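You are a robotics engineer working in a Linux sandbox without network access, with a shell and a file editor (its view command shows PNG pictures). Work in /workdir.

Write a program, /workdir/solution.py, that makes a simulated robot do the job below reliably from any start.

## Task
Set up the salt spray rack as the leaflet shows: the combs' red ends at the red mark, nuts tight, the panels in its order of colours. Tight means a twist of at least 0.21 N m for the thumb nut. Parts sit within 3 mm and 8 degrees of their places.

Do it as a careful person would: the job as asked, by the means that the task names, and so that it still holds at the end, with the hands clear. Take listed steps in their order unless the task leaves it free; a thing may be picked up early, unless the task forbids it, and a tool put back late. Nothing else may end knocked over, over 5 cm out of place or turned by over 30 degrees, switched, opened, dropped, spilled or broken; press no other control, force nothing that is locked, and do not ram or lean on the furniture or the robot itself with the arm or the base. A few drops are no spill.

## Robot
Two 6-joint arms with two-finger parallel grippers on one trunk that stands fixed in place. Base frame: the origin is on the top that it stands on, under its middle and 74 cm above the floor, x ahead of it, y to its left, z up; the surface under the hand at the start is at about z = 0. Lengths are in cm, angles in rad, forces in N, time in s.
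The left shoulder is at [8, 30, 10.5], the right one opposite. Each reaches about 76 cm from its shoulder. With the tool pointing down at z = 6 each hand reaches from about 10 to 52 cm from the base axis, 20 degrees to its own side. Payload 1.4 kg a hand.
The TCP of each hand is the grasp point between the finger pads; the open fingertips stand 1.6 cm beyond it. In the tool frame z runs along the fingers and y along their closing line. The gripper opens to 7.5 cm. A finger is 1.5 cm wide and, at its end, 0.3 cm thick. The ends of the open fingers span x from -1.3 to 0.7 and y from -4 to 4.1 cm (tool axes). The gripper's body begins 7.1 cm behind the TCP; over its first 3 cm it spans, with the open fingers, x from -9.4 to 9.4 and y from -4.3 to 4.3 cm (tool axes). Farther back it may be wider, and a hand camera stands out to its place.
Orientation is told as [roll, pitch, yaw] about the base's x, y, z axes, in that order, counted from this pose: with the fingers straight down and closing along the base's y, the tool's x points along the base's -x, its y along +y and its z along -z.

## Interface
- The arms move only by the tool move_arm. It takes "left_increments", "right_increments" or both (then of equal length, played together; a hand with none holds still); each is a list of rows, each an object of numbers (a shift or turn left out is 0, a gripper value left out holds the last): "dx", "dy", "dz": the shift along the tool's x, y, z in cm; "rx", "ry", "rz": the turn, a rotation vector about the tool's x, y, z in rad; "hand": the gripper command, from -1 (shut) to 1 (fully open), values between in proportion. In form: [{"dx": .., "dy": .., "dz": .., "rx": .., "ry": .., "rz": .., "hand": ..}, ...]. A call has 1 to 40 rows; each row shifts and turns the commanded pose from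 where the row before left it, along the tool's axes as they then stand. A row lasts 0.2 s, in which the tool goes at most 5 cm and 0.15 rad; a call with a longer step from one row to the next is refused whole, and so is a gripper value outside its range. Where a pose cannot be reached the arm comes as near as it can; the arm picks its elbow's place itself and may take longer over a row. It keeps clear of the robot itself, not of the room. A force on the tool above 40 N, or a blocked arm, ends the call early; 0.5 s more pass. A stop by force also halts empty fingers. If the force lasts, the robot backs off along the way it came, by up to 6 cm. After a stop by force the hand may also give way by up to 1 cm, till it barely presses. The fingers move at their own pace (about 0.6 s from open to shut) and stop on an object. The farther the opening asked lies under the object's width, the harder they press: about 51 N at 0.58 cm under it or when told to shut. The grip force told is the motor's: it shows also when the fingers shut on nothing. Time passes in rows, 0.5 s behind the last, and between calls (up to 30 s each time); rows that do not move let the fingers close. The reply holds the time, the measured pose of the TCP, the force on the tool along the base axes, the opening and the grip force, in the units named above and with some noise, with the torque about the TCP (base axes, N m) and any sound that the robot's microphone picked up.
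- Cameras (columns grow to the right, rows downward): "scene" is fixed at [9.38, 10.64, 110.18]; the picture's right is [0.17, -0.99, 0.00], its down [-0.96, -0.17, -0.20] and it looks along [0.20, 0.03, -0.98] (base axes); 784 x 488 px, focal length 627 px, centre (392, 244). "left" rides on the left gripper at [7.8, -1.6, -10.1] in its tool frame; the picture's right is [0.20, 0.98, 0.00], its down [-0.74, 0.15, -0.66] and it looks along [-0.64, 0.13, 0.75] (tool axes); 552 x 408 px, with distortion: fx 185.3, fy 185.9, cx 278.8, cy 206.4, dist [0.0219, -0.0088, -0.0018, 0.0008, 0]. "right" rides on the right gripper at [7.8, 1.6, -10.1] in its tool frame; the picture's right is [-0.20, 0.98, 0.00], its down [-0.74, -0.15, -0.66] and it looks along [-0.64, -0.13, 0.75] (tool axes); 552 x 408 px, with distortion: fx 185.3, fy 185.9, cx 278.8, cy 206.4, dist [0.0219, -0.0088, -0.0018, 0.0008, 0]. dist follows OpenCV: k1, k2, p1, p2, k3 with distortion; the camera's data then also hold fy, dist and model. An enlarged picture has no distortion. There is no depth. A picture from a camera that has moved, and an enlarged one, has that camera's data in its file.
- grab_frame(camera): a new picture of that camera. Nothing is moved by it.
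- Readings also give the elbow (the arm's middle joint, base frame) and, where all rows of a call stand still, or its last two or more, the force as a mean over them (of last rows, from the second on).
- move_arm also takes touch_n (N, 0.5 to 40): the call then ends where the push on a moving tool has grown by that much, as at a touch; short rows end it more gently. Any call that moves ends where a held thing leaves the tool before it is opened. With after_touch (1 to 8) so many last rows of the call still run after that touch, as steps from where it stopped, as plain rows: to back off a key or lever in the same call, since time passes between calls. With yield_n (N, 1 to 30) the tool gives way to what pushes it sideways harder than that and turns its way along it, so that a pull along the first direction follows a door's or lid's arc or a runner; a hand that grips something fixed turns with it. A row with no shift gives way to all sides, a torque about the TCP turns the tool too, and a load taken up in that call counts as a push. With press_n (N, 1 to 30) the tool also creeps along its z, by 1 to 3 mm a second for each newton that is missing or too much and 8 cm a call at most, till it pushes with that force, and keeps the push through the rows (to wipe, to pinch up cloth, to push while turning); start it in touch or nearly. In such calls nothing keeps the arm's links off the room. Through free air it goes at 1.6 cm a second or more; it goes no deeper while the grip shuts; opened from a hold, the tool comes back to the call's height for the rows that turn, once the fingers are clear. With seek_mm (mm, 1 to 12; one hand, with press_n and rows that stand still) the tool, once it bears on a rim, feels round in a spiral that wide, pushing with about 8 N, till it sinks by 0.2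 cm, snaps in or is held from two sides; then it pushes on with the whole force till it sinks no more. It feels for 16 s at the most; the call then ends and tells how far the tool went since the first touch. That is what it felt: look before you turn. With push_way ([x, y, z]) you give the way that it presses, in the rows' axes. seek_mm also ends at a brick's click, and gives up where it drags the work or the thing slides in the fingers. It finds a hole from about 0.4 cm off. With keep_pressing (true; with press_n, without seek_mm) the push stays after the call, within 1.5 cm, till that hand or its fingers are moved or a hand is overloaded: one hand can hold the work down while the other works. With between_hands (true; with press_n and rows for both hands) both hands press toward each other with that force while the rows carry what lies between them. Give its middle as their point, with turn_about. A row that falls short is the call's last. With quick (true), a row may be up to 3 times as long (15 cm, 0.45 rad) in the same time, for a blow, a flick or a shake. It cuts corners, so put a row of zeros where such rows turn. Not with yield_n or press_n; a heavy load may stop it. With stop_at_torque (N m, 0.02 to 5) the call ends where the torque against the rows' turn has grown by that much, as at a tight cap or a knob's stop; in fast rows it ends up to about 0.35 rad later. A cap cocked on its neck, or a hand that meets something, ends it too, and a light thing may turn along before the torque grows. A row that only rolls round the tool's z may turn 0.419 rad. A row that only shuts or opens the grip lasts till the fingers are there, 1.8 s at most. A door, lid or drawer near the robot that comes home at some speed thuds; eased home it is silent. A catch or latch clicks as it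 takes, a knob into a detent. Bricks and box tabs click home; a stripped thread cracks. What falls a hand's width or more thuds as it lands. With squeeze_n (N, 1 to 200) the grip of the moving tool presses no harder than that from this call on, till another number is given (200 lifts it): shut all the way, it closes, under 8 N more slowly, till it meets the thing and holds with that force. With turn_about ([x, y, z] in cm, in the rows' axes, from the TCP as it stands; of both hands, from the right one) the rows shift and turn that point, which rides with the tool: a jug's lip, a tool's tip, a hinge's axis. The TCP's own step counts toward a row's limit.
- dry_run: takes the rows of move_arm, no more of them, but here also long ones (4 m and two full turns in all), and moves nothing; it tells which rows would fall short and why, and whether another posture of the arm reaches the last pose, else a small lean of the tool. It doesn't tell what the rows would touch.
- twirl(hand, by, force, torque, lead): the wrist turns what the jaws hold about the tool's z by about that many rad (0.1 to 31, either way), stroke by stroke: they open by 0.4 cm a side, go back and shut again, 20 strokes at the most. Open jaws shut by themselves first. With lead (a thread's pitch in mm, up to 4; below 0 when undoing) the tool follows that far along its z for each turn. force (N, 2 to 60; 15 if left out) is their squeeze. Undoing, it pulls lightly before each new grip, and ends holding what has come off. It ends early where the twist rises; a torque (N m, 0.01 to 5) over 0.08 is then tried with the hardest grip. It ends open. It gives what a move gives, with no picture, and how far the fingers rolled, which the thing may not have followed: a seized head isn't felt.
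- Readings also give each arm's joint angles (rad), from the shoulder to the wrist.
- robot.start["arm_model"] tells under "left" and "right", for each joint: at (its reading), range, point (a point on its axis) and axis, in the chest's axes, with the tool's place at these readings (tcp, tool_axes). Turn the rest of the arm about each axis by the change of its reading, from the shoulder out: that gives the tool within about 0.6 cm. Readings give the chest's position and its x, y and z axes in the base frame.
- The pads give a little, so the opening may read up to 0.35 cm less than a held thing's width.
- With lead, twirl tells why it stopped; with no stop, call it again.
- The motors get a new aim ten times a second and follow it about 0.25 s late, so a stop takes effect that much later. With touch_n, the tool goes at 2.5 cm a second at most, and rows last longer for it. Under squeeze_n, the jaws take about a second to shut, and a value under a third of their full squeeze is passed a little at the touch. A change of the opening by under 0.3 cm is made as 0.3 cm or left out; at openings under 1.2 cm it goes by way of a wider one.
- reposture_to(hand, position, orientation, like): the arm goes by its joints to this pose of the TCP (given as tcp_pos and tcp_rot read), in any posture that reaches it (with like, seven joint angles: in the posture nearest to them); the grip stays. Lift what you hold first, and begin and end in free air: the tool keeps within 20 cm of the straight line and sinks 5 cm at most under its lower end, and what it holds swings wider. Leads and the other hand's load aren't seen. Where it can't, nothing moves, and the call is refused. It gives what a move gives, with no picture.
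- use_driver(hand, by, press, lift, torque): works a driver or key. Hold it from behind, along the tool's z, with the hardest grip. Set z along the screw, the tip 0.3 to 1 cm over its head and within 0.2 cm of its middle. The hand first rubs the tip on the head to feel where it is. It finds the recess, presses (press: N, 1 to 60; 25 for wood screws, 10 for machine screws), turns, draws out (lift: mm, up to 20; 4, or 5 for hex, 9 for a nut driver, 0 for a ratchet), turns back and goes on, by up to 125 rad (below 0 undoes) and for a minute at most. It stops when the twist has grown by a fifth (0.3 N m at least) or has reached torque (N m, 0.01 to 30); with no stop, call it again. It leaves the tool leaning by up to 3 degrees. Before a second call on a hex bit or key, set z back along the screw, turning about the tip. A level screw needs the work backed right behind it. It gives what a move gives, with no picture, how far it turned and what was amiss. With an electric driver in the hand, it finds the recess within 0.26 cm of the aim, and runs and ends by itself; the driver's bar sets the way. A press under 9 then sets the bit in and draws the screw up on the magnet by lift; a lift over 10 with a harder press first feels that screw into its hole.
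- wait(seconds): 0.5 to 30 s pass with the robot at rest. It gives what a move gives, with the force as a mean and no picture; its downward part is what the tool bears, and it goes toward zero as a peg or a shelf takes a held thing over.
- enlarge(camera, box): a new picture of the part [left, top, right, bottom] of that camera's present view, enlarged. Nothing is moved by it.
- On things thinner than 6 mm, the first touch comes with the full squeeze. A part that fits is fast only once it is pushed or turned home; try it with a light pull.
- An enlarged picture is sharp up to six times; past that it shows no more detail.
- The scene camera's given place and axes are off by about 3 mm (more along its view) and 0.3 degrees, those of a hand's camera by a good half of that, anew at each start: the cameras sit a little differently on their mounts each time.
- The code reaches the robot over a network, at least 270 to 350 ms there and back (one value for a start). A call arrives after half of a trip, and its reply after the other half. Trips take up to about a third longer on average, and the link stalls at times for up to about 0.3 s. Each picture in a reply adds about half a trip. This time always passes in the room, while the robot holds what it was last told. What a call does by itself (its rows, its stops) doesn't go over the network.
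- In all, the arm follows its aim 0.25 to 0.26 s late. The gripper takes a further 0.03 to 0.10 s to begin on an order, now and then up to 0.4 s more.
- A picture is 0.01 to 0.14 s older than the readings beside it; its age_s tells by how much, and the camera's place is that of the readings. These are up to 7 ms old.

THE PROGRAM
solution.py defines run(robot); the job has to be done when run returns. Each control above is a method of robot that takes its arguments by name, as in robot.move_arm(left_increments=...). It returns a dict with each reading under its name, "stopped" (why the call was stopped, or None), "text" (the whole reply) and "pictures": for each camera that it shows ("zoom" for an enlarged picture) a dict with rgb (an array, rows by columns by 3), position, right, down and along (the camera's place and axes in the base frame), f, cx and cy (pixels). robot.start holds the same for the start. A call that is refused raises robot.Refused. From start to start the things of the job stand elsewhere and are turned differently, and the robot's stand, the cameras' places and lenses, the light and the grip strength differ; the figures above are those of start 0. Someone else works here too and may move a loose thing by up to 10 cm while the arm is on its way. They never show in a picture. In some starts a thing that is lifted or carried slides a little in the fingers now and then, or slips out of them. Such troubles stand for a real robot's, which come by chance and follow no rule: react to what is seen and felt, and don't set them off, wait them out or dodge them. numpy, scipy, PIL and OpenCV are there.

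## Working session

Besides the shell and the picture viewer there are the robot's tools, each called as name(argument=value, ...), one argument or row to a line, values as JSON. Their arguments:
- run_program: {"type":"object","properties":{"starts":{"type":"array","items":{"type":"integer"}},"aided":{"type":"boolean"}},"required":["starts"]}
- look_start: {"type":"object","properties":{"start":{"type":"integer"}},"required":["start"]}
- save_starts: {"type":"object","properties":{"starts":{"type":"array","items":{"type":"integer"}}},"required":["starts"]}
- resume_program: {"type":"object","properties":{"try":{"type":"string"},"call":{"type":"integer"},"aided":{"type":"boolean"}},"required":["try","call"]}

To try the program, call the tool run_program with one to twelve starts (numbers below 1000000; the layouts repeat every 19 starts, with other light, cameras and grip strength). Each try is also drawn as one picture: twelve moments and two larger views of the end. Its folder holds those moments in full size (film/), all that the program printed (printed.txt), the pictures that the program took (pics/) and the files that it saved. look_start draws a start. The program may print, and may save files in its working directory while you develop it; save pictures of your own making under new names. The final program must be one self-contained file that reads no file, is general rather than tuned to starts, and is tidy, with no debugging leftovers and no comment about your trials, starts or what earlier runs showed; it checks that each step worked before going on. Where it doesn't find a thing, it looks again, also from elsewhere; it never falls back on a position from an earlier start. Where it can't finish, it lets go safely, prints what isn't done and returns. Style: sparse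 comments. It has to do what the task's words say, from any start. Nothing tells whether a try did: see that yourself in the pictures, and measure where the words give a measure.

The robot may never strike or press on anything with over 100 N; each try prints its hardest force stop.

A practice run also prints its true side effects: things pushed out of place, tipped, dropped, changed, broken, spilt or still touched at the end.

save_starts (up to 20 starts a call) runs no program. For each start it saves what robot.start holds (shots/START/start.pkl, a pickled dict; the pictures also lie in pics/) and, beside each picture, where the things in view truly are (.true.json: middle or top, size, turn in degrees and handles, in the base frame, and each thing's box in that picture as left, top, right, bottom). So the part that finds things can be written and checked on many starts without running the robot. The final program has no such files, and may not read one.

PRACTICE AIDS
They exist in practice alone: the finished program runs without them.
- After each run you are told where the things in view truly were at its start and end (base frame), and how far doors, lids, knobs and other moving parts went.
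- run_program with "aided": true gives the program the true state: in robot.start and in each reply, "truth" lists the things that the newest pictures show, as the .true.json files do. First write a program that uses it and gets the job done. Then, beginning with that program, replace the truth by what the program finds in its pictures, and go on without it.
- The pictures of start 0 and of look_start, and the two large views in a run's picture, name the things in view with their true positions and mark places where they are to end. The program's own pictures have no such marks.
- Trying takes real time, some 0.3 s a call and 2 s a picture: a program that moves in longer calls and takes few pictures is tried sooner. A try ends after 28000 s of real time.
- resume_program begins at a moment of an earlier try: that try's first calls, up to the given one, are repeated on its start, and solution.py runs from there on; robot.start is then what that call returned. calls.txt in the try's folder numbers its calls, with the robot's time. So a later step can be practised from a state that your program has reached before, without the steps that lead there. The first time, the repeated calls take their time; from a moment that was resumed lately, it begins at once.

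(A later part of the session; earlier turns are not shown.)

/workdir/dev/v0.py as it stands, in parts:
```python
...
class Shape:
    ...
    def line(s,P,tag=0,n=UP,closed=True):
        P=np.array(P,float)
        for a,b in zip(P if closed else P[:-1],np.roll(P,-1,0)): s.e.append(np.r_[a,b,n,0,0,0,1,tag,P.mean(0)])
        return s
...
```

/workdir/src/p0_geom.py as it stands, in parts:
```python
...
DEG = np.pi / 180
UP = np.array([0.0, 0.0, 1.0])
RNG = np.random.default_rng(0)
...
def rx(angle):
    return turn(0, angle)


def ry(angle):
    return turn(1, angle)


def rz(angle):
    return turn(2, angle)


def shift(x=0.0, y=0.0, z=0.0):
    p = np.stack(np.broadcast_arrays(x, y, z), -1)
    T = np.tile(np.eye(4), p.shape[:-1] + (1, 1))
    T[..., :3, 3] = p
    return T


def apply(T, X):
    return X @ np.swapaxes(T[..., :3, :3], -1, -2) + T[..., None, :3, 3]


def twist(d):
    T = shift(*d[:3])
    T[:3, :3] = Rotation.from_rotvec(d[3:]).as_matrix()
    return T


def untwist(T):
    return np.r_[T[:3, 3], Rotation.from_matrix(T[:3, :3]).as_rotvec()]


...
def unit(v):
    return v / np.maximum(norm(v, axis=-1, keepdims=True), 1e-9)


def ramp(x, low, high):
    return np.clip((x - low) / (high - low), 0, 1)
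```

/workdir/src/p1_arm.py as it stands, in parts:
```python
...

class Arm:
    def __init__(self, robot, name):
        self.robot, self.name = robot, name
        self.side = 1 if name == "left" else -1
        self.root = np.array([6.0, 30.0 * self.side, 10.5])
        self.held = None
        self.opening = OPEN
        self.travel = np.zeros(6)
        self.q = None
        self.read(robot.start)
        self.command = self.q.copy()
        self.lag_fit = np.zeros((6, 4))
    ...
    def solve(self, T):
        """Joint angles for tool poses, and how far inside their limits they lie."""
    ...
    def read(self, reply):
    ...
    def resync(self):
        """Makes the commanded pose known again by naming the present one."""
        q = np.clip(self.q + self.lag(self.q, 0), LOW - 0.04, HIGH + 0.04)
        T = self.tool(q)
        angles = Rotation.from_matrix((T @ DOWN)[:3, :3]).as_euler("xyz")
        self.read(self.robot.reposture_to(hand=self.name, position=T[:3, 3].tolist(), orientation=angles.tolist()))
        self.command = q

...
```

View /workdir/view/s.png

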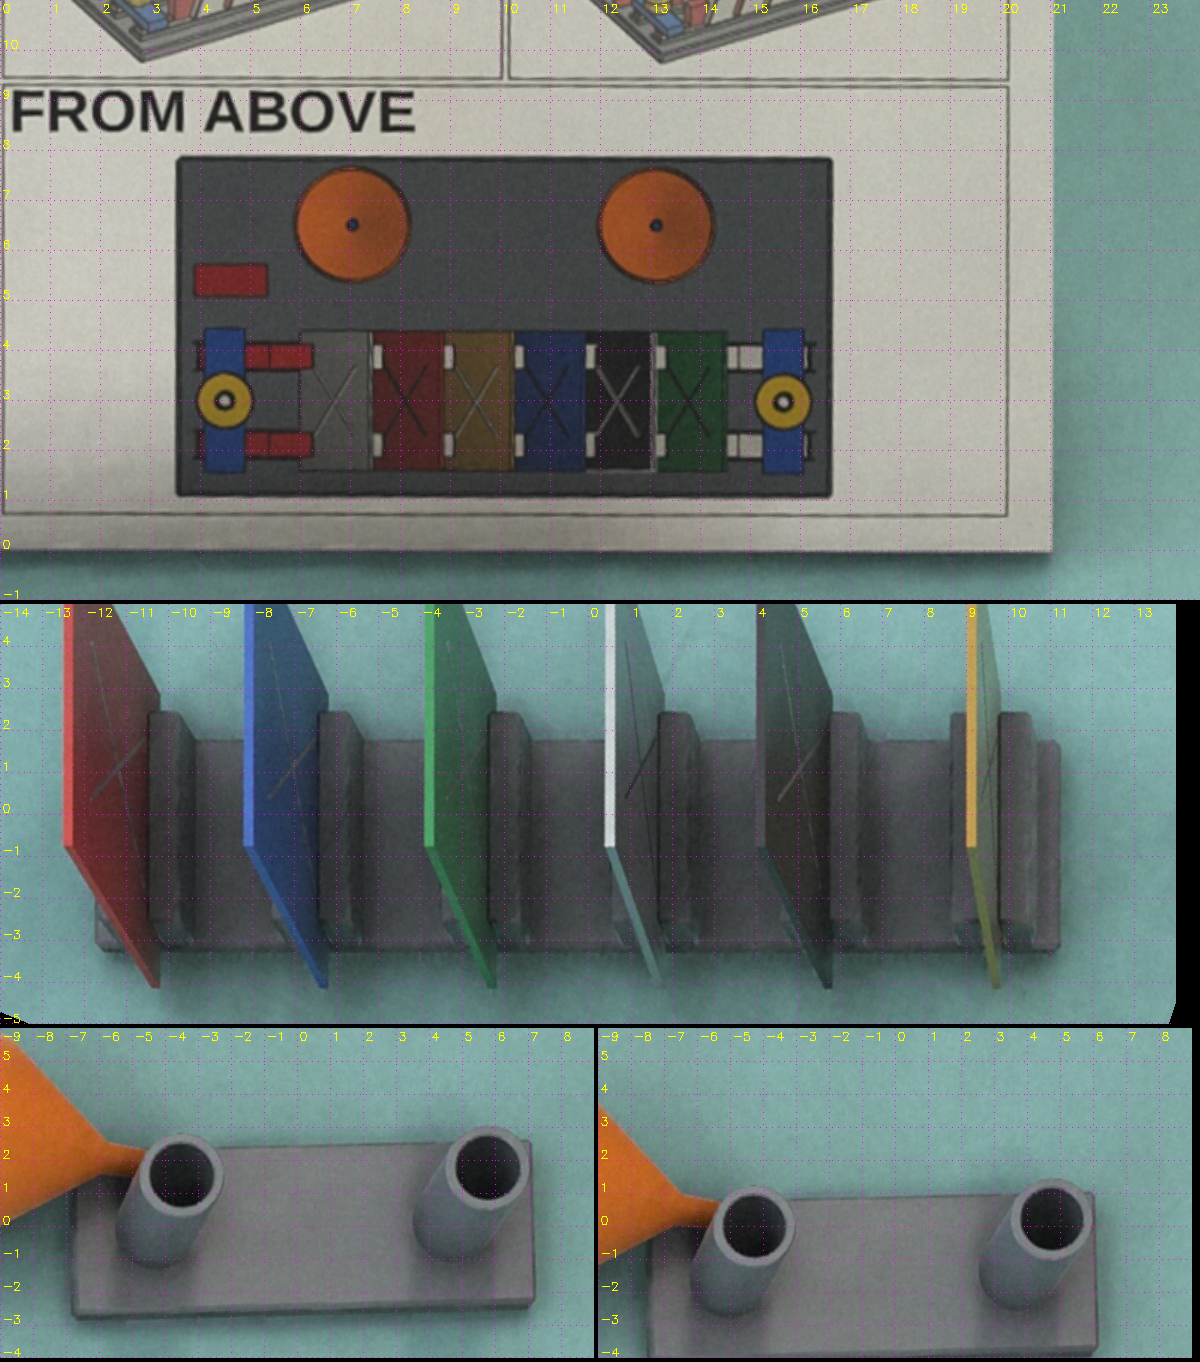

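```bash
cd /workdir/src; cat > p2_shapes.py <<'E'

# ---------------------------------------------------------------- shapes

PLAIN, SOLID, WHITE, DARK, RED, BLUE, YELLOW, ORANGE, PAINT = range(9)
PLATE = 1.2
GROOVES = (-1.5, -5.9)
STUD_X, STUD_Y, STUD_TOP = 13.8, -3.7, 4.9
RING_X, RING_Y = 7.5, 5.1
LEAN = 20 * DEG
SLOTS = -9.97 + 3.5 * np.arange(6)
BLOCK_SLOTS = -10.0 + 4.0 * np.arange(6)
PAGE = shift(z=0.3) @ rx(60 * DEG)


def box(x0, x1, y0, y1, z0, z1):
    return np.array(list(itertools.product((x0, x1), (y0, y1), (z0, z1))), float)


def rectangle(x0, x1, y0, y1, z):
    return np.array([(x0, y0, z), (x1, y0, z), (x1, y1, z), (x0, y1, z)], float)


def circle(r, z, centre=(0, 0), n=32):
    t = np.arange(n) * 2 * np.pi / n
    r = r * (1 + 3.3 / n ** 2)
    return np.c_[centre[0] + r * np.cos(t), centre[1] + r * np.sin(t), np.full(n, z)]


def lathe(profile, centre=(0, 0), n=32):
    return np.vstack([circle(r, z, centre, n) for r, z in profile])


def grid(xs, ys, zs):
    return np.array(list(itertools.product(xs, ys, zs)), float)


class Shape:
    """Convex solids for contact and occlusion, edges for fitting, coloured spots for finding."""

    def __init__(self, name, count=1):
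        self.name, self.count = name, count
        self.solids, self.corners = [], []
        self.edges, self.spots, self.balls = np.zeros((0, 17)), np.zeros((0, 5)), np.zeros((0, 4))
        self.round = False
        self.rests = [np.eye(4)]
        self.twins = [np.eye(4)]

    def edge(self, a, b, n1, n2, crease, colour, inward):
        self.edges = np.vstack([self.edges, np.r_[a, b, n1, n2, crease, colour, inward]])

    def solid(self, V, colour=None, crease=0.9, above=-9.0):
        hull = ConvexHull(V)
        self.solids.append(np.unique(hull.equations.round(4), axis=0))
        self.corners.append(V[hull.vertices])
        for f, neighbours in enumerate(hull.neighbors if colour is not None else []):
            for k, g in enumerate(neighbours):
                n1, n2 = hull.equations[[f, g], :3]
                a, b = V[np.delete(hull.simplices[f], k)]
                if g > f and n1 @ n2 < 0.9999 and max(a[2], b[2]) > above:
                    self.edge(a, b, n1, n2, n1 @ n2 < crease, colour, -n1 - n2)

    def outline(self, P, colour=PLAIN, normal=UP):
        for a, b in zip(P, np.roll(P, -1, 0)):
            self.edge(a, b, normal, np.zeros(3), 1, colour, P.mean(0) - (a + b) / 2)

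    def spot(self, P, colour, weight):
        self.spots = np.vstack([self.spots, np.c_[P, np.full(len(P), colour), np.full(len(P), weight / len(P))]])

    def ball(self, P, radius):
        self.balls = np.vstack([self.balls, np.c_[P, np.full(len(P), radius)]])


def make_base():
    s = Shape("base")
    s.solid(np.vstack([box(-16.2, 16.2, -8.5, 8.5, 0.15, PLATE - 0.15), box(-16.05, 16.05, -8.35, 8.35, 0, PLATE)]),
            SOLID, crease=-1)
    s.outline(rectangle(-15.3, -11.7, 1.5, 3.1, PLATE), RED)
    for y in GROOVES:
        s.outline(rectangle(-15.15, 15.15, y - 0.72, y + 0.72, PLATE + 0.45))
        s.outline(rectangle(-15.35, 15.35, y - 0.92, y + 0.92, PLATE + 0.45))
    for k in (-1, 1):
        for r in (2.3, 2.62):
            s.outline(circle(r, PLATE + 0.5, (k * RING_X, RING_Y)))
        s.solid(lathe([(0.39, PLATE), (0.39, STUD_TOP - 0.12), (0.29, STUD_TOP)], (k * STUD_X, STUD_Y), 16), WHITE,
                crease=-1, above=PLATE + 0.1)
    s.anchor, s.colour, s.pitch = np.array([-13.5, 2.3, PLATE]), RED, 4 * DEG
    s.spot(grid(np.linspace(-15, 15, 8), np.linspace(-7.5, 7.5, 4), [PLATE]), SOLID, 0.7)
    s.spot(grid((-14.5, -13.5, -12.5), [2.3], [PLATE]), RED, 0.3)
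    s.spot(np.vstack([grid(np.linspace(-15, 15, 6), (-10, 10), [0.5]), grid((-17.7, 17.7), (-6, 0, 6), [0.5])]),
           SOLID, -0.6)
    return s


def make_comb():
    s = Shape("comb", 2)
    profile = [(-15, 0), (-15, 1), (-11.6, 1), (-11.6, 3.2)]
    for x in SLOTS:
        mouth, throat = x + 2.4 * np.tan(LEAN), x + 2.0 * np.tan(LEAN)
        profile += [(mouth - 0.35, 3.2), (throat - 0.15, 2.8), (x - 0.15, 0.8), (x + 0.15, 0.8), (throat + 0.15, 2.8),
                    (mouth + 0.35, 3.2)]
    P = np.array([(x, 0, z) for x, z in profile + [(11.6, 3.2), (11.6, 1), (15, 1), (15, 0)]], float)
    across = np.array([0, 0.6, 0])
    normals = np.cross(unit(np.roll(P, -1, 0) - P), [0, 1, 0])
    for a, b, n, before in zip(P, np.roll(P, -1, 0), normals, np.roll(normals, 1, 0)):
        in_slot = max(abs(a[0]), abs(b[0])) < 11 and min(a[2], b[2]) < 3
        colour = RED if max(a[0], b[0]) < -9.4 and min(a[2], b[2]) > 0.9 else WHITE if min(a[2], b[2]) > 0.9 else PLAIN
        if not in_slot or min(a[2], b[2]) > 2.7:
            for k in (-1, 1):
                s.edge(a + k * across, b + k * across, n, k * unit(across), 1, PLAIN if in_slot else colour,
                       -n - k * across)
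        if abs(a[0]) > 11 or a[2] > 3:
            s.edge(a - across, a + across, n, before, 1, PLAIN, -n - before)
    s.solid(box(-15, 15, -0.6, 0.6, 0, 1))
    s.solid(box(-11.6, 11.6, -0.6, 0.6, 0, 3.2))
    s.anchor, s.colour, s.pitch = np.array([-10.6, 0, 2.6]), RED, 1.5 * DEG
    s.spot(np.array([(-14, 0, 0.9), (-12.7, 0, 0.9), (-10.6, 0, 2.2), (-10.6, 0, 3.1)]), RED, 0.35)
    s.spot(np.vstack([grid(SLOTS + 2.6, [0], [3.2]), [(13.5, 0, 1)]]), WHITE, 0.35)
    s.spot(grid(np.linspace(-8, 14, 8), [0], [0.9]), SOLID, 0.3)
    s.spot(grid(np.linspace(-12, 12, 7), (-3.5, 3.5), [1.6]), WHITE, -0.4)
    s.spot(np.array([(-17, 0, 1), (-11, -3.5, 1.6), (-11, 3.5, 1.6), (-6, 0, 2)]), RED, -0.3)
    s.ball(grid(np.linspace(-14.5, 14.5, 30), [0], [0.55]), 0.6)
    s.ball(grid(np.linspace(-11, 11, 23), [0], [2.6]), 0.7)
    s.rests += [shift(z=0.6) @ rx(k * np.pi / 2) for k in (-1, 1)]
    return s


def make_bar():
    s = Shape("bar", 2)
    s.solid(box(-1, 1, -3.6, 3.6, -0.5, 0.5), BLUE)
    for k in (-1, 1):
        s.outline(circle(0.5, 0.5 * k, n=16), normal=k * UP)
    s.anchor, s.colour, s.pitch = np.zeros(3), BLUE, 10 * DEG
    s.spot(grid((-0.6, 0.6), (-3.1, -1.2, 1.2, 3.1), [0.2]), BLUE, 1)
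    s.spot(np.vstack([grid((-2.2, 2.2), (-3, -1, 1, 3), [0]), grid([0], (-4.8, 4.8), [0])]), BLUE, -0.8)
    s.ball(grid((-0.5, 0.5), np.linspace(-3.1, 3.1, 8), [0]), 0.55)
    s.rests = [shift(z=0.5), shift(z=1.0) @ ry(np.pi / 2)]
    s.twins = [np.eye(4), rx(np.pi), ry(np.pi), rz(np.pi)]
    return s


def make_nut():
    s = Shape("nut", 2)
    s.solid(lathe([(1.4, 0.6), (1.4, 1.6)]), YELLOW)
    s.solid(lathe([(0.9, 0), (0.9, 0.6)]), YELLOW)
    s.outline(circle(0.42, 1.6, n=16))
    s.outline(circle(0.42, 0, n=16), normal=-UP)
    s.anchor, s.colour, s.pitch, s.round = np.array([0, 0, 1.1]), YELLOW, 20 * DEG, True
    s.spot(lathe([(1.0, 0.9), (1.0, 1.4)], n=6), YELLOW, 1)
    s.spot(circle(2.8, 1.0, n=8), YELLOW, -0.9)
    s.ball(circle(0.85, 1.1, n=8), 0.6)
    s.ball(circle(0.5, 0.4, n=5), 0.42)
    s.rests += [shift(z=1.6) @ rx(np.pi), shift(z=1.4) @ rx(np.pi / 2)]
    return s


def make_cylinder():
    s = Shape("cylinder", 2)
    s.solid(lathe([(2.2, 0), (2.2, 0.6), (2.1, 0.7)]), BLUE, crease=-1)
    s.solid(lathe([(1.45, 0.7), (1.45, 10)]), SOLID, above=1)
    s.outline(circle(1.28, 10))
    s.anchor, s.colour, s.pitch, s.round = np.array([0, 0, 0.4]), BLUE, 10 * DEG, True
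    s.spot(circle(1.8, 0.4, n=10), BLUE, 0.8)
    s.spot(grid([0], [0], np.linspace(3, 9.5, 5)), SOLID, 0.3)
    s.spot(circle(3.6, 0.4, n=10), BLUE, -0.7)
    s.ball(circle(1.75, 0.42, n=14), 0.5)
    s.ball(grid([0], [0], np.linspace(1.6, 8.8, 7)), 1.6)
    s.rests += [shift(z=2.195) @ rx(np.pi / 2 + np.arctan(0.75 / 9.4))]
    return s


def make_funnel():
    s = Shape("funnel", 2)
    s.solid(lathe([(0.43, 3.0), (2.9, 7.0), (2.9, 7.8)]), ORANGE, crease=-1, above=3.1)
    s.solid(lathe([(0.35, 0), (0.43, 3.0)], n=16), ORANGE, crease=-1)
    s.anchor, s.colour, s.pitch, s.round = np.array([0, 0, 6.3]), ORANGE, 10 * DEG, True
    s.spot(lathe([(2.5, 7.4), (1.5, 5.3)], n=8), ORANGE, 0.75)
    s.spot(grid([0], [0], (0.5, 1.5, 2.5, 3.5)), ORANGE, 0.25)
    s.spot(np.vstack([lathe([(4.2, 7.6), (3.4, 3.0)], n=8)]), ORANGE, -0.6)
    s.ball(circle(2.35, 7.3, n=14), 0.65)
    s.ball(np.array([(0, 0, 5.9)]), 1.9)
    s.ball(np.array([(0, 0, 4.3)]), 1.1)
    s.ball(grid([0], [0], np.linspace(0.4, 3, 5)), 0.45)
    s.rests += [shift(z=0.8), shift(z=0.33) @ rx(np.pi / 2 - np.arctan(2.55 / 7)), shift(z=7.8) @ rx(np.pi)]
    return s


def make_panel():
    s = Shape("panel", 6)
    s.solid(box(-0.1, 0.1, -3.5, 3.5, 0, 10), SOLID)
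    s.anchor, s.colour, s.pitch = np.array([0, 0, 5.0]), SOLID, 8 * DEG
    s.spot(grid([0], (-3, -1, 1, 3), np.linspace(0.5, 9.5, 5)), SOLID, 1)
    s.spot(np.vstack([grid([0], (-4.3, 4.3), (1, 4, 6, 9)), grid([0], (-2, 2), (-0.8, 10.8))]), SOLID, -0.8)
    s.ball(grid([0], np.linspace(-3.25, 3.25, 8), np.linspace(0.25, 9.75, 11)), 0.3)
    s.rests = [shift(z=0.1) @ ry(np.pi / 2)]
    s.twins = [np.eye(4), rz(np.pi)]
    return s


def make_block(filled):
    s = Shape("block")
    s.solid(box(-11.5, 11.5, -2.5, 2.5, 0, 0.6), SOLID, above=0.1)
    for x in BLOCK_SLOTS:
        s.solid(box(x - 0.85, x + 0.85, -2.5, 2.5, 0, 2.5), PLAIN, above=1)
        if filled:
            s.solid(box(x - 0.1, x + 0.1, -3.5, 3.5, 0.6, 10.6), SOLID)
    s.anchor, s.colour, s.pitch = np.array([-10, 0, 8.0]), PAINT, 4 * DEG
    faces = grid(BLOCK_SLOTS, (-2.7, 0, 2.7), (6, 9.7))
    s.spot(faces, PAINT, 0.7)
    s.spot(faces, SOLID, 0.3)
    s.spot(grid(np.linspace(-11, 11, 8), (-1.8, 1.8), [0.8]), SOLID, 0.35)
    s.spot(np.vstack([grid(BLOCK_SLOTS, (-5.5, 5.5), (1, 10)), grid((-13.5, 13.5), (-2, 2), (1, 10))]), SOLID, -0.45)
    return s


def make_stand():
    s = Shape("stand")
    s.solid(box(-7, 7, -2.5, 2.5, 0, 0.8), SOLID)
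    for x in (-4.5, 4.5):
        s.solid(lathe([(1.2, 0.8), (1.2, 4.8)], (x, 0), 20), PLAIN, above=1)
        s.outline(circle(0.92, 4.8, (x, 0), 20), DARK)
    s.anchor, s.colour, s.pitch = np.array([0, 0, 0.8]), SOLID, 8 * DEG
    s.spot(grid(np.linspace(-6.4, 6.4, 6), (-1.9, 1.9), [0.6]), SOLID, 0.75)
    s.spot(grid((-4.5, 4.5), [0], [4.8]), DARK, 0.25)
    s.spot(np.vstack([grid((-6, -2, 2, 6), (-3.9, 3.9), [0.4]), grid((-8.4, 8.4), (-1.5, 1.5), [0.4])]), SOLID, -0.8)
    return s


def make_leaflet():
    s = Shape("leaflet")
    facing = PAGE[:3, 2]
    s.solid(np.vstack([apply(PAGE, box(-21, 21, 0, 29.7, -0.3, -0.05)), rectangle(-21, 21, 0.3, 15, 0)]))
    s.outline(apply(PAGE, rectangle(-21, 21, 0, 29.7, 0)), WHITE, facing)
    s.outline(apply(PAGE, rectangle(3.5, 16.5, 1.07, 7.82, 0)), DARK, facing)
    for u in (7.0, 13.0):
        s.outline(apply(PAGE, circle(1.13, 0, (u, 6.47), 16)), ORANGE, facing)
    s.anchor, s.colour, s.pitch = apply(PAGE, np.array([[7.0, 6.47, 0]]))[0], ORANGE, 3 * DEG
    s.spot(apply(PAGE, grid((7, 13), [6.47], [0])), ORANGE, 0.4)
    s.spot(apply(PAGE, grid((4.3, 10, 15.7), (5, 7.2), [0])), DARK, 0.3)
    s.spot(apply(PAGE, grid((-17, -2, 1.7, 18.5), (2, 7), [0])), WHITE, 0.3)
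    s.spot(apply(PAGE, grid((-23, 23), (2, 8), [0])), WHITE, -0.2)
    return s


def make_finger():
    """One finger, its pad in the plane y = 0; rows hold z, back x, front x and thickness."""
    s = Shape("finger")
    rows = [(1.65, -0.8, 0.7, 0.3), (0.7, -1.5, 0.75, 0.5), (-0.3, -2.3, 0.8, 0.75), (-1.5, -3.4, 0.9, 1.1),
            (-2.8, -4.5, 1.0, 1.6), (-4.3, -6.5, 1.1, 2.0), (-5.6, -10, 1.2, 2.4)]
    s.solid(np.vstack([box(x0, x1, 0, t, z, z) for z, x0, x1, t in rows]))
    for z, x0, x1, t in rows:
        r = t / 2
        xs = np.linspace(x0 + r, x1 - r, int((x1 - x0) / max(0.55, 1.5 * r)) + 1)
        s.ball(grid(xs, [r], [min(z, 1.65 - r)]), r)
    return s


def make_palm():
    s = Shape("palm")
    s.solid(box(-9.6, 1.2, -4.4, 4.4, -8.8, -5.8))
    s.solid(lathe([(3.0, -8.8), (3.0, -19)], (-4.4, 0), 12))
    return s


BASE, COMB, BAR, NUT, CYLINDER, FUNNEL = make_base(), make_comb(), make_bar(), make_nut(), make_cylinder(), make_funnel()
PANEL, BLOCK, FULL_BLOCK = make_panel(), make_block(False), make_block(True)
STAND, LEAFLET, FINGER, PALM = make_stand(), make_leaflet(), make_finger(), make_palm()
MIRROR = np.diag([1.0, -1, 1, 1])


def line_of_balls(link, a, b, n, radius):
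    return np.c_[np.linspace(a, b, n), np.full(n, radius), np.full(n, link)]


def arm_balls(side, opening):
    """Rows of x, y, z, radius and the number of the frame that carries the ball."""
    finger = np.c_[FINGER.balls + [0, opening / 2, 0, 0], np.full(len(FINGER.balls), 6)]
    palm = [line_of_balls(6, (-8.2, y, -7.4), (-0.2, y, -7.4), 4, 1.9) for y in (-3, 0, 3)]
    return np.vstack([finger, finger * [1, -1, 1, 1, 1], *palm,
                      line_of_balls(6, (-4.4, 0, -10.5), (-4.4, 0, -17), 3, 3.8),
                      line_of_balls(6, (0, -0.5 * side, -11.8), (6, -1.4 * side, -11.8), 3, 1.4),
                      line_of_balls(6, (8.8, -1.7 * side, -11), (8.8, -1.7 * side, -11), 1, 2.5),
                      line_of_balls(4, (0, 0, 0), (0, 0, 7.4), 3, 4.8),
                      line_of_balls(2, (0, 0, 0), (3, 0, 6), 2, 5.0),
                      line_of_balls(2, (7, 0, 6), (21, 0, 6), 4, 4.3),
                      line_of_balls(1, (0, 0, 6), (0, 0, 22), 5, 4.8)])

E
cat > p3_vision.py <<'E'

# ---------------------------------------------------------------- pictures

TABLE_TINT = np.array([-0.26, -0.01])


class Picture:
    def __init__(self, data, eye):
        self.eye, self.rgb = eye, np.asarray(data["rgb"])
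        self.size = np.array(self.rgb.shape[1::-1])
        self.focal = np.array([data["f"], data.get("fy", data["f"])])
        self.centre = np.array([data["cx"], data["cy"]])
        self.distortion = data.get("dist")
        left, _, right = np.linalg.svd(np.c_[data["right"], data["down"], data["along"]])
        self.given = shift(*data["position"])
        self.given[:3, :3] = left @ right
        L = np.log(cv2.GaussianBlur(self.rgb.astype(np.float32), (0, 0), 0.6) + 20)
        self.shades = np.dstack([L.mean(2), 1.3 * (L[..., 0] - L[..., 1]), L[..., 2] - L[..., 1]])
        self.sort_colours()

    def sort_colours(self):
        """Maps of how well each pixel fits each colour, with the table as white balance."""
        L = np.log(cv2.GaussianBlur(self.rgb.astype(np.float32), (0, 0), 0.8) + 10)
        u, v, light = L[..., 0] - L[..., 1], L[..., 2] - L[..., 1], L[..., 1]
        table = (u < -0.14) & (u > -0.45) & (v - u > 0.13) & (np.abs(v) < 0.15) & (light > 4.2)
        if table.mean() > 0.06:
            self.eye.cast = np.array([np.median(u[table]), np.median(v[table])]) - TABLE_TINT
        level = np.median(light[table]) if table.mean() > 0.02 else np.percentile(light, 60) + 0.25
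        u, v, light = u - self.eye.cast[0], v - self.eye.cast[1], light - level
        self.tints = np.dstack([u, v, light])
        table = ramp(u, -0.09, -0.19) * ramp(np.abs(v), 0.25, 0.12) * ramp(light, -1.3, -0.8)
        red = ramp(u, 0.15, 0.4) * ramp(v + 0.4 * u, -0.1, 0.08)
        blue = ramp(v, 0.16, 0.33) * ramp(u, 0.1, -0.1)
        yellow = ramp(v, -0.25, -0.5) * ramp(u, -0.27, -0.12) * ramp(u + 0.3 * v, 0.14, 0.02)
        orange = ramp(v + 0.4 * u, 0, -0.2) * ramp(u + 0.3 * v, 0.1, 0.25)
        green = ramp(u, -0.15, -0.3) * ramp(v, -0.15, -0.28)
        white = ramp(np.hypot(u + 0.03, v + 0.03), 0.24, 0.15) * ramp(light, -0.3, -0.05)
        paint = np.maximum.reduce([red, blue, yellow, green])
        self.maps = np.stack([0 * u, 1 - table, white, ramp(light, -0.55, -0.95), red, blue, yellow, orange, paint])
        self.maps = self.maps.astype(np.float32)

    def pixels(self, X):
        p = X[..., :2] / np.maximum(X[..., 2:], 0.5)
        if self.distortion is not None:
            k1, k2, p1, p2, _ = self.distortion
            x, y = p[..., 0], p[..., 1]
            r2 = np.minimum(x * x + y * y, 5)
            g = 1 + k1 * r2 + k2 * r2 * r2
            p = np.stack([x * g + 2 * p1 * x * y + p2 * (r2 + 2 * x * x),
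                          y * g + p1 * (r2 + 2 * y * y) + 2 * p2 * x * y], -1)
        return p * self.focal + self.centre

    def shows(self, U, border=3):
        return ((U > border) & (U < self.size - border)).all(-1)

    def sample(self, maps, colour, U):
        I = np.clip(U, 0, self.size - 1).astype(int)
        return maps[colour, I[..., 1], I[..., 0]]

    def steps(self, U, N, reach):
        """Strength of a change of colour along each normal, at every half pixel."""
        s = np.arange(-reach - 1, reach + 1.01, 0.5)
        along, total = np.c_[N[:, 1], -N[:, 0]], 0
        for k in (-1.2, 0, 1.2):
            Q = (U[:, None] + s[:, None] * N[:, None] + k * along[:, None] - 0.5).astype(np.float32)
            total = total + cv2.remap(self.shades, Q[..., 0], Q[..., 1], cv2.INTER_LINEAR,
                                      borderMode=cv2.BORDER_REPLICATE) / 3
        return norm(total[:, 3:-1] - total[:, 1:-3], axis=2)


def pierced(X, eye, solids, margin):
    """Which of the points cannot be seen from the eye."""
    hit = np.zeros(len(X), bool)
    for S in solids:
        a, b = X @ S[:, :3].T + S[:, 3] - margin, (eye - X) @ S[:, :3].T
        t = -a / np.where(np.abs(b) < 1e-9, 1e-9, b)
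        enter, leave = np.where(b < -1e-9, t, 0).max(1), np.where(b >= -1e-9, t, 1).min(1)
        hit |= np.maximum(enter, 0) < np.minimum(leave, 1)
    return hit


def near_rays(X, centres, radii):
    t = np.clip(X @ centres.T / (X * X).sum(1)[:, None], 0, 1)
    return norm(t[..., None] * X[:, None] - centres, axis=2) < radii


class Cover:
    """What may hide a point from a camera: shapes and balls, in the camera's frame."""

    def __init__(self, shapes, balls):
        self.shapes, self.balls = shapes, balls
        bounds = [np.vstack(shape.corners) for shape, _, _ in shapes]
        self.centres = np.array([apply(M, (V.max(0) + V.min(0))[None] / 2)[0] for V, (_, M, _) in zip(bounds, shapes)])
        self.radii = np.array([norm(np.ptp(V, axis=0)) / 2 + 1 for V in bounds])

    def hides(self, X):
        hit = near_rays(X, self.balls[:, :3], self.balls[:, 3]).any(1)
        if self.shapes:
            for close, (shape, M, margin) in zip(near_rays(X, self.centres, self.radii).T, self.shapes):
                close = close & ~hit
                if close.any():
                    back = inv(M)
                    hit[close] = pierced(apply(back, X[close]), back[:3, 3], shape.solids, margin)
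        return hit


class Contour:
    """Points on the visible edges of a shape with the pose M in a picture's camera frame."""

    def __init__(self, picture, shape, M, cover, step=3.0):
        eye, E = inv(M)[:3, 3], shape.edges
        front1, front2 = (((eye - E[:, :3]) * E[:, k:k + 3]).sum(1) > 0 for k in (6, 9))
        keep = np.where(E[:, 12] > 0, front1 | front2, front1 != front2)
        E, colour = E[keep], np.where(front1 & front2, PLAIN, E[:, 13])[keep].astype(int)
        a, d = E[:, :3], E[:, 3:6] - E[:, :3]
        sight = a + d / 2 - eye
        count = norm(np.cross(d, sight), axis=1) / np.maximum((sight ** 2).sum(1), 25) * picture.focal[0] / step
        ends = np.r_[0, np.cumsum(np.minimum(count, 400))]
        u = np.arange(0.5, ends[-1])
        i = np.searchsorted(ends, u) - 1
        X = a[i] + d[i] * ((u - ends[i]) / (ends[i + 1] - ends[i]))[:, None]
        Y = apply(M, X)
        ok = (Y[:, 2] > 2) & picture.shows(picture.pixels(Y), 4)
        ok[ok] = ~pierced(X[ok], eye, shape.solids, -0.03)
        self.whole = ok.sum()
        ok[ok] = ~cover.hides(Y[ok])
        ok[np.flatnonzero(ok)[RNG.permutation(ok.sum())[900:]]] = False
        self.X, self.Y, i = X[ok], Y[ok], i[ok]
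        self.U, self.colour, self.edge = picture.pixels(self.Y), colour[i], np.flatnonzero(keep)[i]
        T = unit(picture.pixels(apply(M, self.X + 0.01 * unit(d[i]))) - self.U)
        N = np.c_[-T[:, 1], T[:, 0]]
        inward = picture.pixels(apply(M, self.X + 0.01 * E[i, 14:17])) - self.U
        self.N = N * np.where((inward * N).sum(1) < 0, -1, 1)[:, None]


def pixel_jacobian(picture, M, X):
    U = picture.pixels(apply(M, X))
    return np.stack([(picture.pixels(apply(M @ twist(1e-4 * e), X)) - U) * 1e4 for e in np.eye(6)], 2)


def align(picture, U, N, colour, J, C):
    """The twist, within the spread C, that best puts outlines around their colours."""
    used = np.flatnonzero(colour > 0)
    if len(used) < 8:
        return np.zeros(6)
    used = RNG.permutation(used)[:250]
    U, N, colour, root = U[used], N[used], colour[used], np.linalg.cholesky(C)
    J = (J[used] @ root).astype(np.float32)
    weight = 1 / np.sqrt(np.bincount(colour)[colour])
    weight /= weight.sum()
    width = np.median(np.sqrt((J ** 2).sum((1, 2)) / 2))
    Z = np.vstack([np.zeros(6), RNG.normal(size=(1200, 6)) * 1.2])
    maps, scale = picture.maps.copy(), 1.0
    while True:
        blur = max(1.2, 0.4 * width * scale)
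        for c in np.unique(colour):
            maps[c] = cv2.blur(cv2.blur(picture.maps[c], (int(1.2 * blur) * 2 + 1,) * 2), (int(blur) * 2 + 1,) * 2)
        Q = U + (Z.astype(np.float32) @ J.reshape(-1, 6).T).reshape(len(Z), -1, 2)
        contrast = picture.sample(maps, colour, Q + blur * N) - picture.sample(maps, colour, Q - blur * N)
        best = Z[np.argsort(0.002 * (Z * Z).sum(1) - contrast @ weight)[:16]]
        if width * scale < 1.0:
            return root @ best[0]
        scale *= 0.65
        Z = np.vstack([best, np.repeat(best, 24, 0) + RNG.normal(size=(384, 6)) * scale * 0.65])


def nearest_steps(strength, expected, window):
    s = (np.arange(strength.shape[1]) - strength.shape[1] // 2) * 0.5
    peak = np.zeros(strength.shape, bool)
    peak[:, 1:-1] = (strength[:, 1:-1] >= strength[:, :-2]) & (strength[:, 1:-1] > strength[:, 2:])
    score = peak * strength / (strength + 0.05) * np.exp(-0.5 * ((s - expected[:, None]) / window) ** 2)
    j, rows = np.clip(score.argmax(1), 1, len(s) - 2), np.arange(len(strength))
    a, b, c = strength[rows, j - 1], strength[rows, j], strength[rows, j + 1]
    offset = s[j] + 0.25 * np.clip((a - c) / np.minimum(a - 2 * b + c, -1e-6), -1, 1)
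    return offset, np.where(score[rows, j] > 0.02, (b / (b + 0.04)) ** 2, 0)


class Fit:
    """A shape's pose in a picture, sought within the spread C around M; quality is the share of edges met."""

    def __init__(self, picture, shape, M, C, cover, by_colour=True):
        self.M, self.quality, self.contrast, self.points = M, 0.0, 0.0, 0
        total, prior = np.zeros(6), inv(C)
        for window in ((0,) if by_colour else ()) + (2.5, 1.5, 1.0):
            c = Contour(picture, shape, self.M, cover)
            if len(c.X) < 15:
                return
            J = pixel_jacobian(picture, self.M, c.X)
            if shape.round:
                J[..., 5] = 0
            if window == 0:
                d = align(picture, c.U, c.N, c.colour, J, C)
            else:
                J = (J * c.N[..., None]).sum(1)
                strength = picture.steps(c.U, c.N, 7)
                noise = 0.35 ** 2 + (0.015 * picture.focal[0] / np.median(c.Y[:, 2])) ** 2
                d = self.best_start(strength, J, C, total) if window == 2.5 else np.zeros(6)
                for _ in range(4):
                    offset, weight = nearest_steps(strength, J @ d, window)
                    weight = weight / (1 + ((offset - J @ d) / (0.5 * window)) ** 2)
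                    W = J.T * weight * min(1, 40 / max(weight.sum(), 1)) / noise
                    d = np.linalg.solve(W @ J + prior, W @ offset - prior @ total)
            total = total + d
            self.M = self.M @ twist(d)
        self.contour, self.points = c, len(c.X)
        self.miss = offset - J @ d
        self.met = (np.abs(self.miss) < 1) & (weight > 0.1)
        self.quality = self.met.mean()
        coloured = c.colour > 0
        if coloured.sum() > 5:
            inside, outside = (picture.sample(picture.maps, c.colour, c.U + k * c.N) for k in (2, -2))
            self.contrast = (inside - outside)[coloured].mean()
        self.noise = inv(W @ J + 0.01 * prior)
        self.shifted = untwist(inv(M) @ self.M) + self.noise @ (W @ self.miss - 0.01 * prior @ total)

    @staticmethod
    def best_start(strength, J, C, total):
        """Tries many small twists, so that the fit does not settle on a neighbouring line."""
        root = np.linalg.cholesky(inv(inv(C) + J.T @ J / (len(J) * 1.5)))
        used = RNG.permutation(len(J))[:300]
        gain = np.sqrt(strength[used] / (strength[used] + 0.1))
        D, rows = np.vstack([np.zeros(6), RNG.normal(size=(900, 6)) @ root.T]), np.arange(len(used))
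        for scale in (0.6, 0.35, 0.2, 0.1):
            smooth = gaussian_filter1d(gain, 3 * scale, axis=1)
            j = np.clip(np.rint(D @ J[used].T * 2).astype(int) + gain.shape[1] // 2, 0, gain.shape[1] - 1)
            cost = 0.003 * (((D + total) @ inv(C)) * (D + total)).sum(1) - smooth[rows, j].mean(1)
            best = D[np.argsort(cost)[:12]]
            D = np.vstack([best, np.repeat(best, 25, 0) + RNG.normal(size=(300, 6)) @ root.T * scale])
        return best[0]


def candidates(picture, camera, shape, rest, cover, allowed):
    """Likely poses of a shape that rests on the table, best first."""
    anchor = apply(rest, shape.anchor[None])[0]
    rows, cols = np.nonzero(picture.maps[shape.colour, ::2, ::2] > 0.5)
    rays = np.c_[(np.c_[cols, rows] * 2 + 0.5 - picture.centre) / picture.focal, np.ones(len(rows))]
    fall = rays @ camera[2, :3]
    rays = (rays * ((anchor[2] - camera[2, 3]) / np.minimum(fall, -1e-6))[:, None])[fall < -0.1]
    seeds = apply(camera, rays)
    keep = allowed(seeds)
    cell = 0.5 if shape.colour in (RED, ORANGE, YELLOW, BLUE) else 1.0
    _, first = np.unique(np.rint(seeds[keep, :2] / cell), axis=0, return_index=True)
    seeds, rays = seeds[keep][first], rays[keep][first]
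    seeds = RNG.permutation(seeds[~cover.hides(rays)])[:700] if len(seeds) else seeds
    if not len(seeds):
        return []
    upright = shape.round and abs(rest[2, 2]) > 0.99
    yaws = np.zeros(1) if upright else np.arange(0, 2 * np.pi, shape.pitch)
    turned = rz(yaws) @ shift(-anchor[0], -anchor[1]) @ rest
    spots = apply(turned, shape.spots[:, :3]) @ camera[:3, :3]
    origins = apply(inv(camera), seeds * [1, 1, 0])
    colour, weight = shape.spots[:, 3].astype(int), shape.spots[:, 4]
    score = np.zeros((len(seeds), len(yaws)))
    for i, origin in enumerate(origins):
        U = picture.pixels(spots + origin)
        score[i] = np.where(picture.shows(U, 0), picture.sample(picture.maps, colour, U), 0.3) @ weight
    found = []
    while len(found) < 5 and score.max() > 0.4:
        i, j = np.unravel_index(score.argmax(), score.shape)
        found.append((score[i, j], shift(*seeds[i, :2]) @ turned[j]))
        score[np.ix_(norm(seeds - seeds[i], axis=1) < 2.5, np.cos(yaws - yaws[j]) > 0.9)] = 0
    return found

E
python3 - <<'E'
s=open('p1_arm.py').read()
s=s.replace("""class Arm:
    def __init__(self, robot, name):
        self.robot, self.name = robot, name""","""class Arm:
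    def __init__(self, robot, name):
        self.robot, self.name = robot, name
        self.cast = np.zeros(2)""")
open('p1_arm.py','w').write(s)
E
cat p0_geom.py p1_arm.py p2_shapes.py p3_vision.py > /tmp/t.py; cd /tmp; time python3 -c "
import t
for s in (t.BASE,t.COMB,t.BAR,t.NUT,t.CYLINDER,t.FUNNEL,t.FULL_BLOCK,t.STAND,t.LEAFLET,t.FINGER): print(s.name,len(s.edges),[len(x) for x in s.solids],len(s.balls))
print(len(t.arm_balls(1,7)))"
```

```text
base 304 [14, 34, 34] 0
comb 72 [6, 6] 53
bar 44 [6] 16
nut 224 [34, 34] 13
cylinder 256 [66, 34] 21
funnel 176 [66, 18] 21
block 128 [6, 6, 6, 6, 6, 6, 6, 6, 6, 6, 6, 6, 6] 0
stand 132 [6, 22, 22] 0
leaflet 40 [7] 0
finger 0 [9] 38
109
real	0m0.685s
user	0m0.667s
sys	0m0.074s
```

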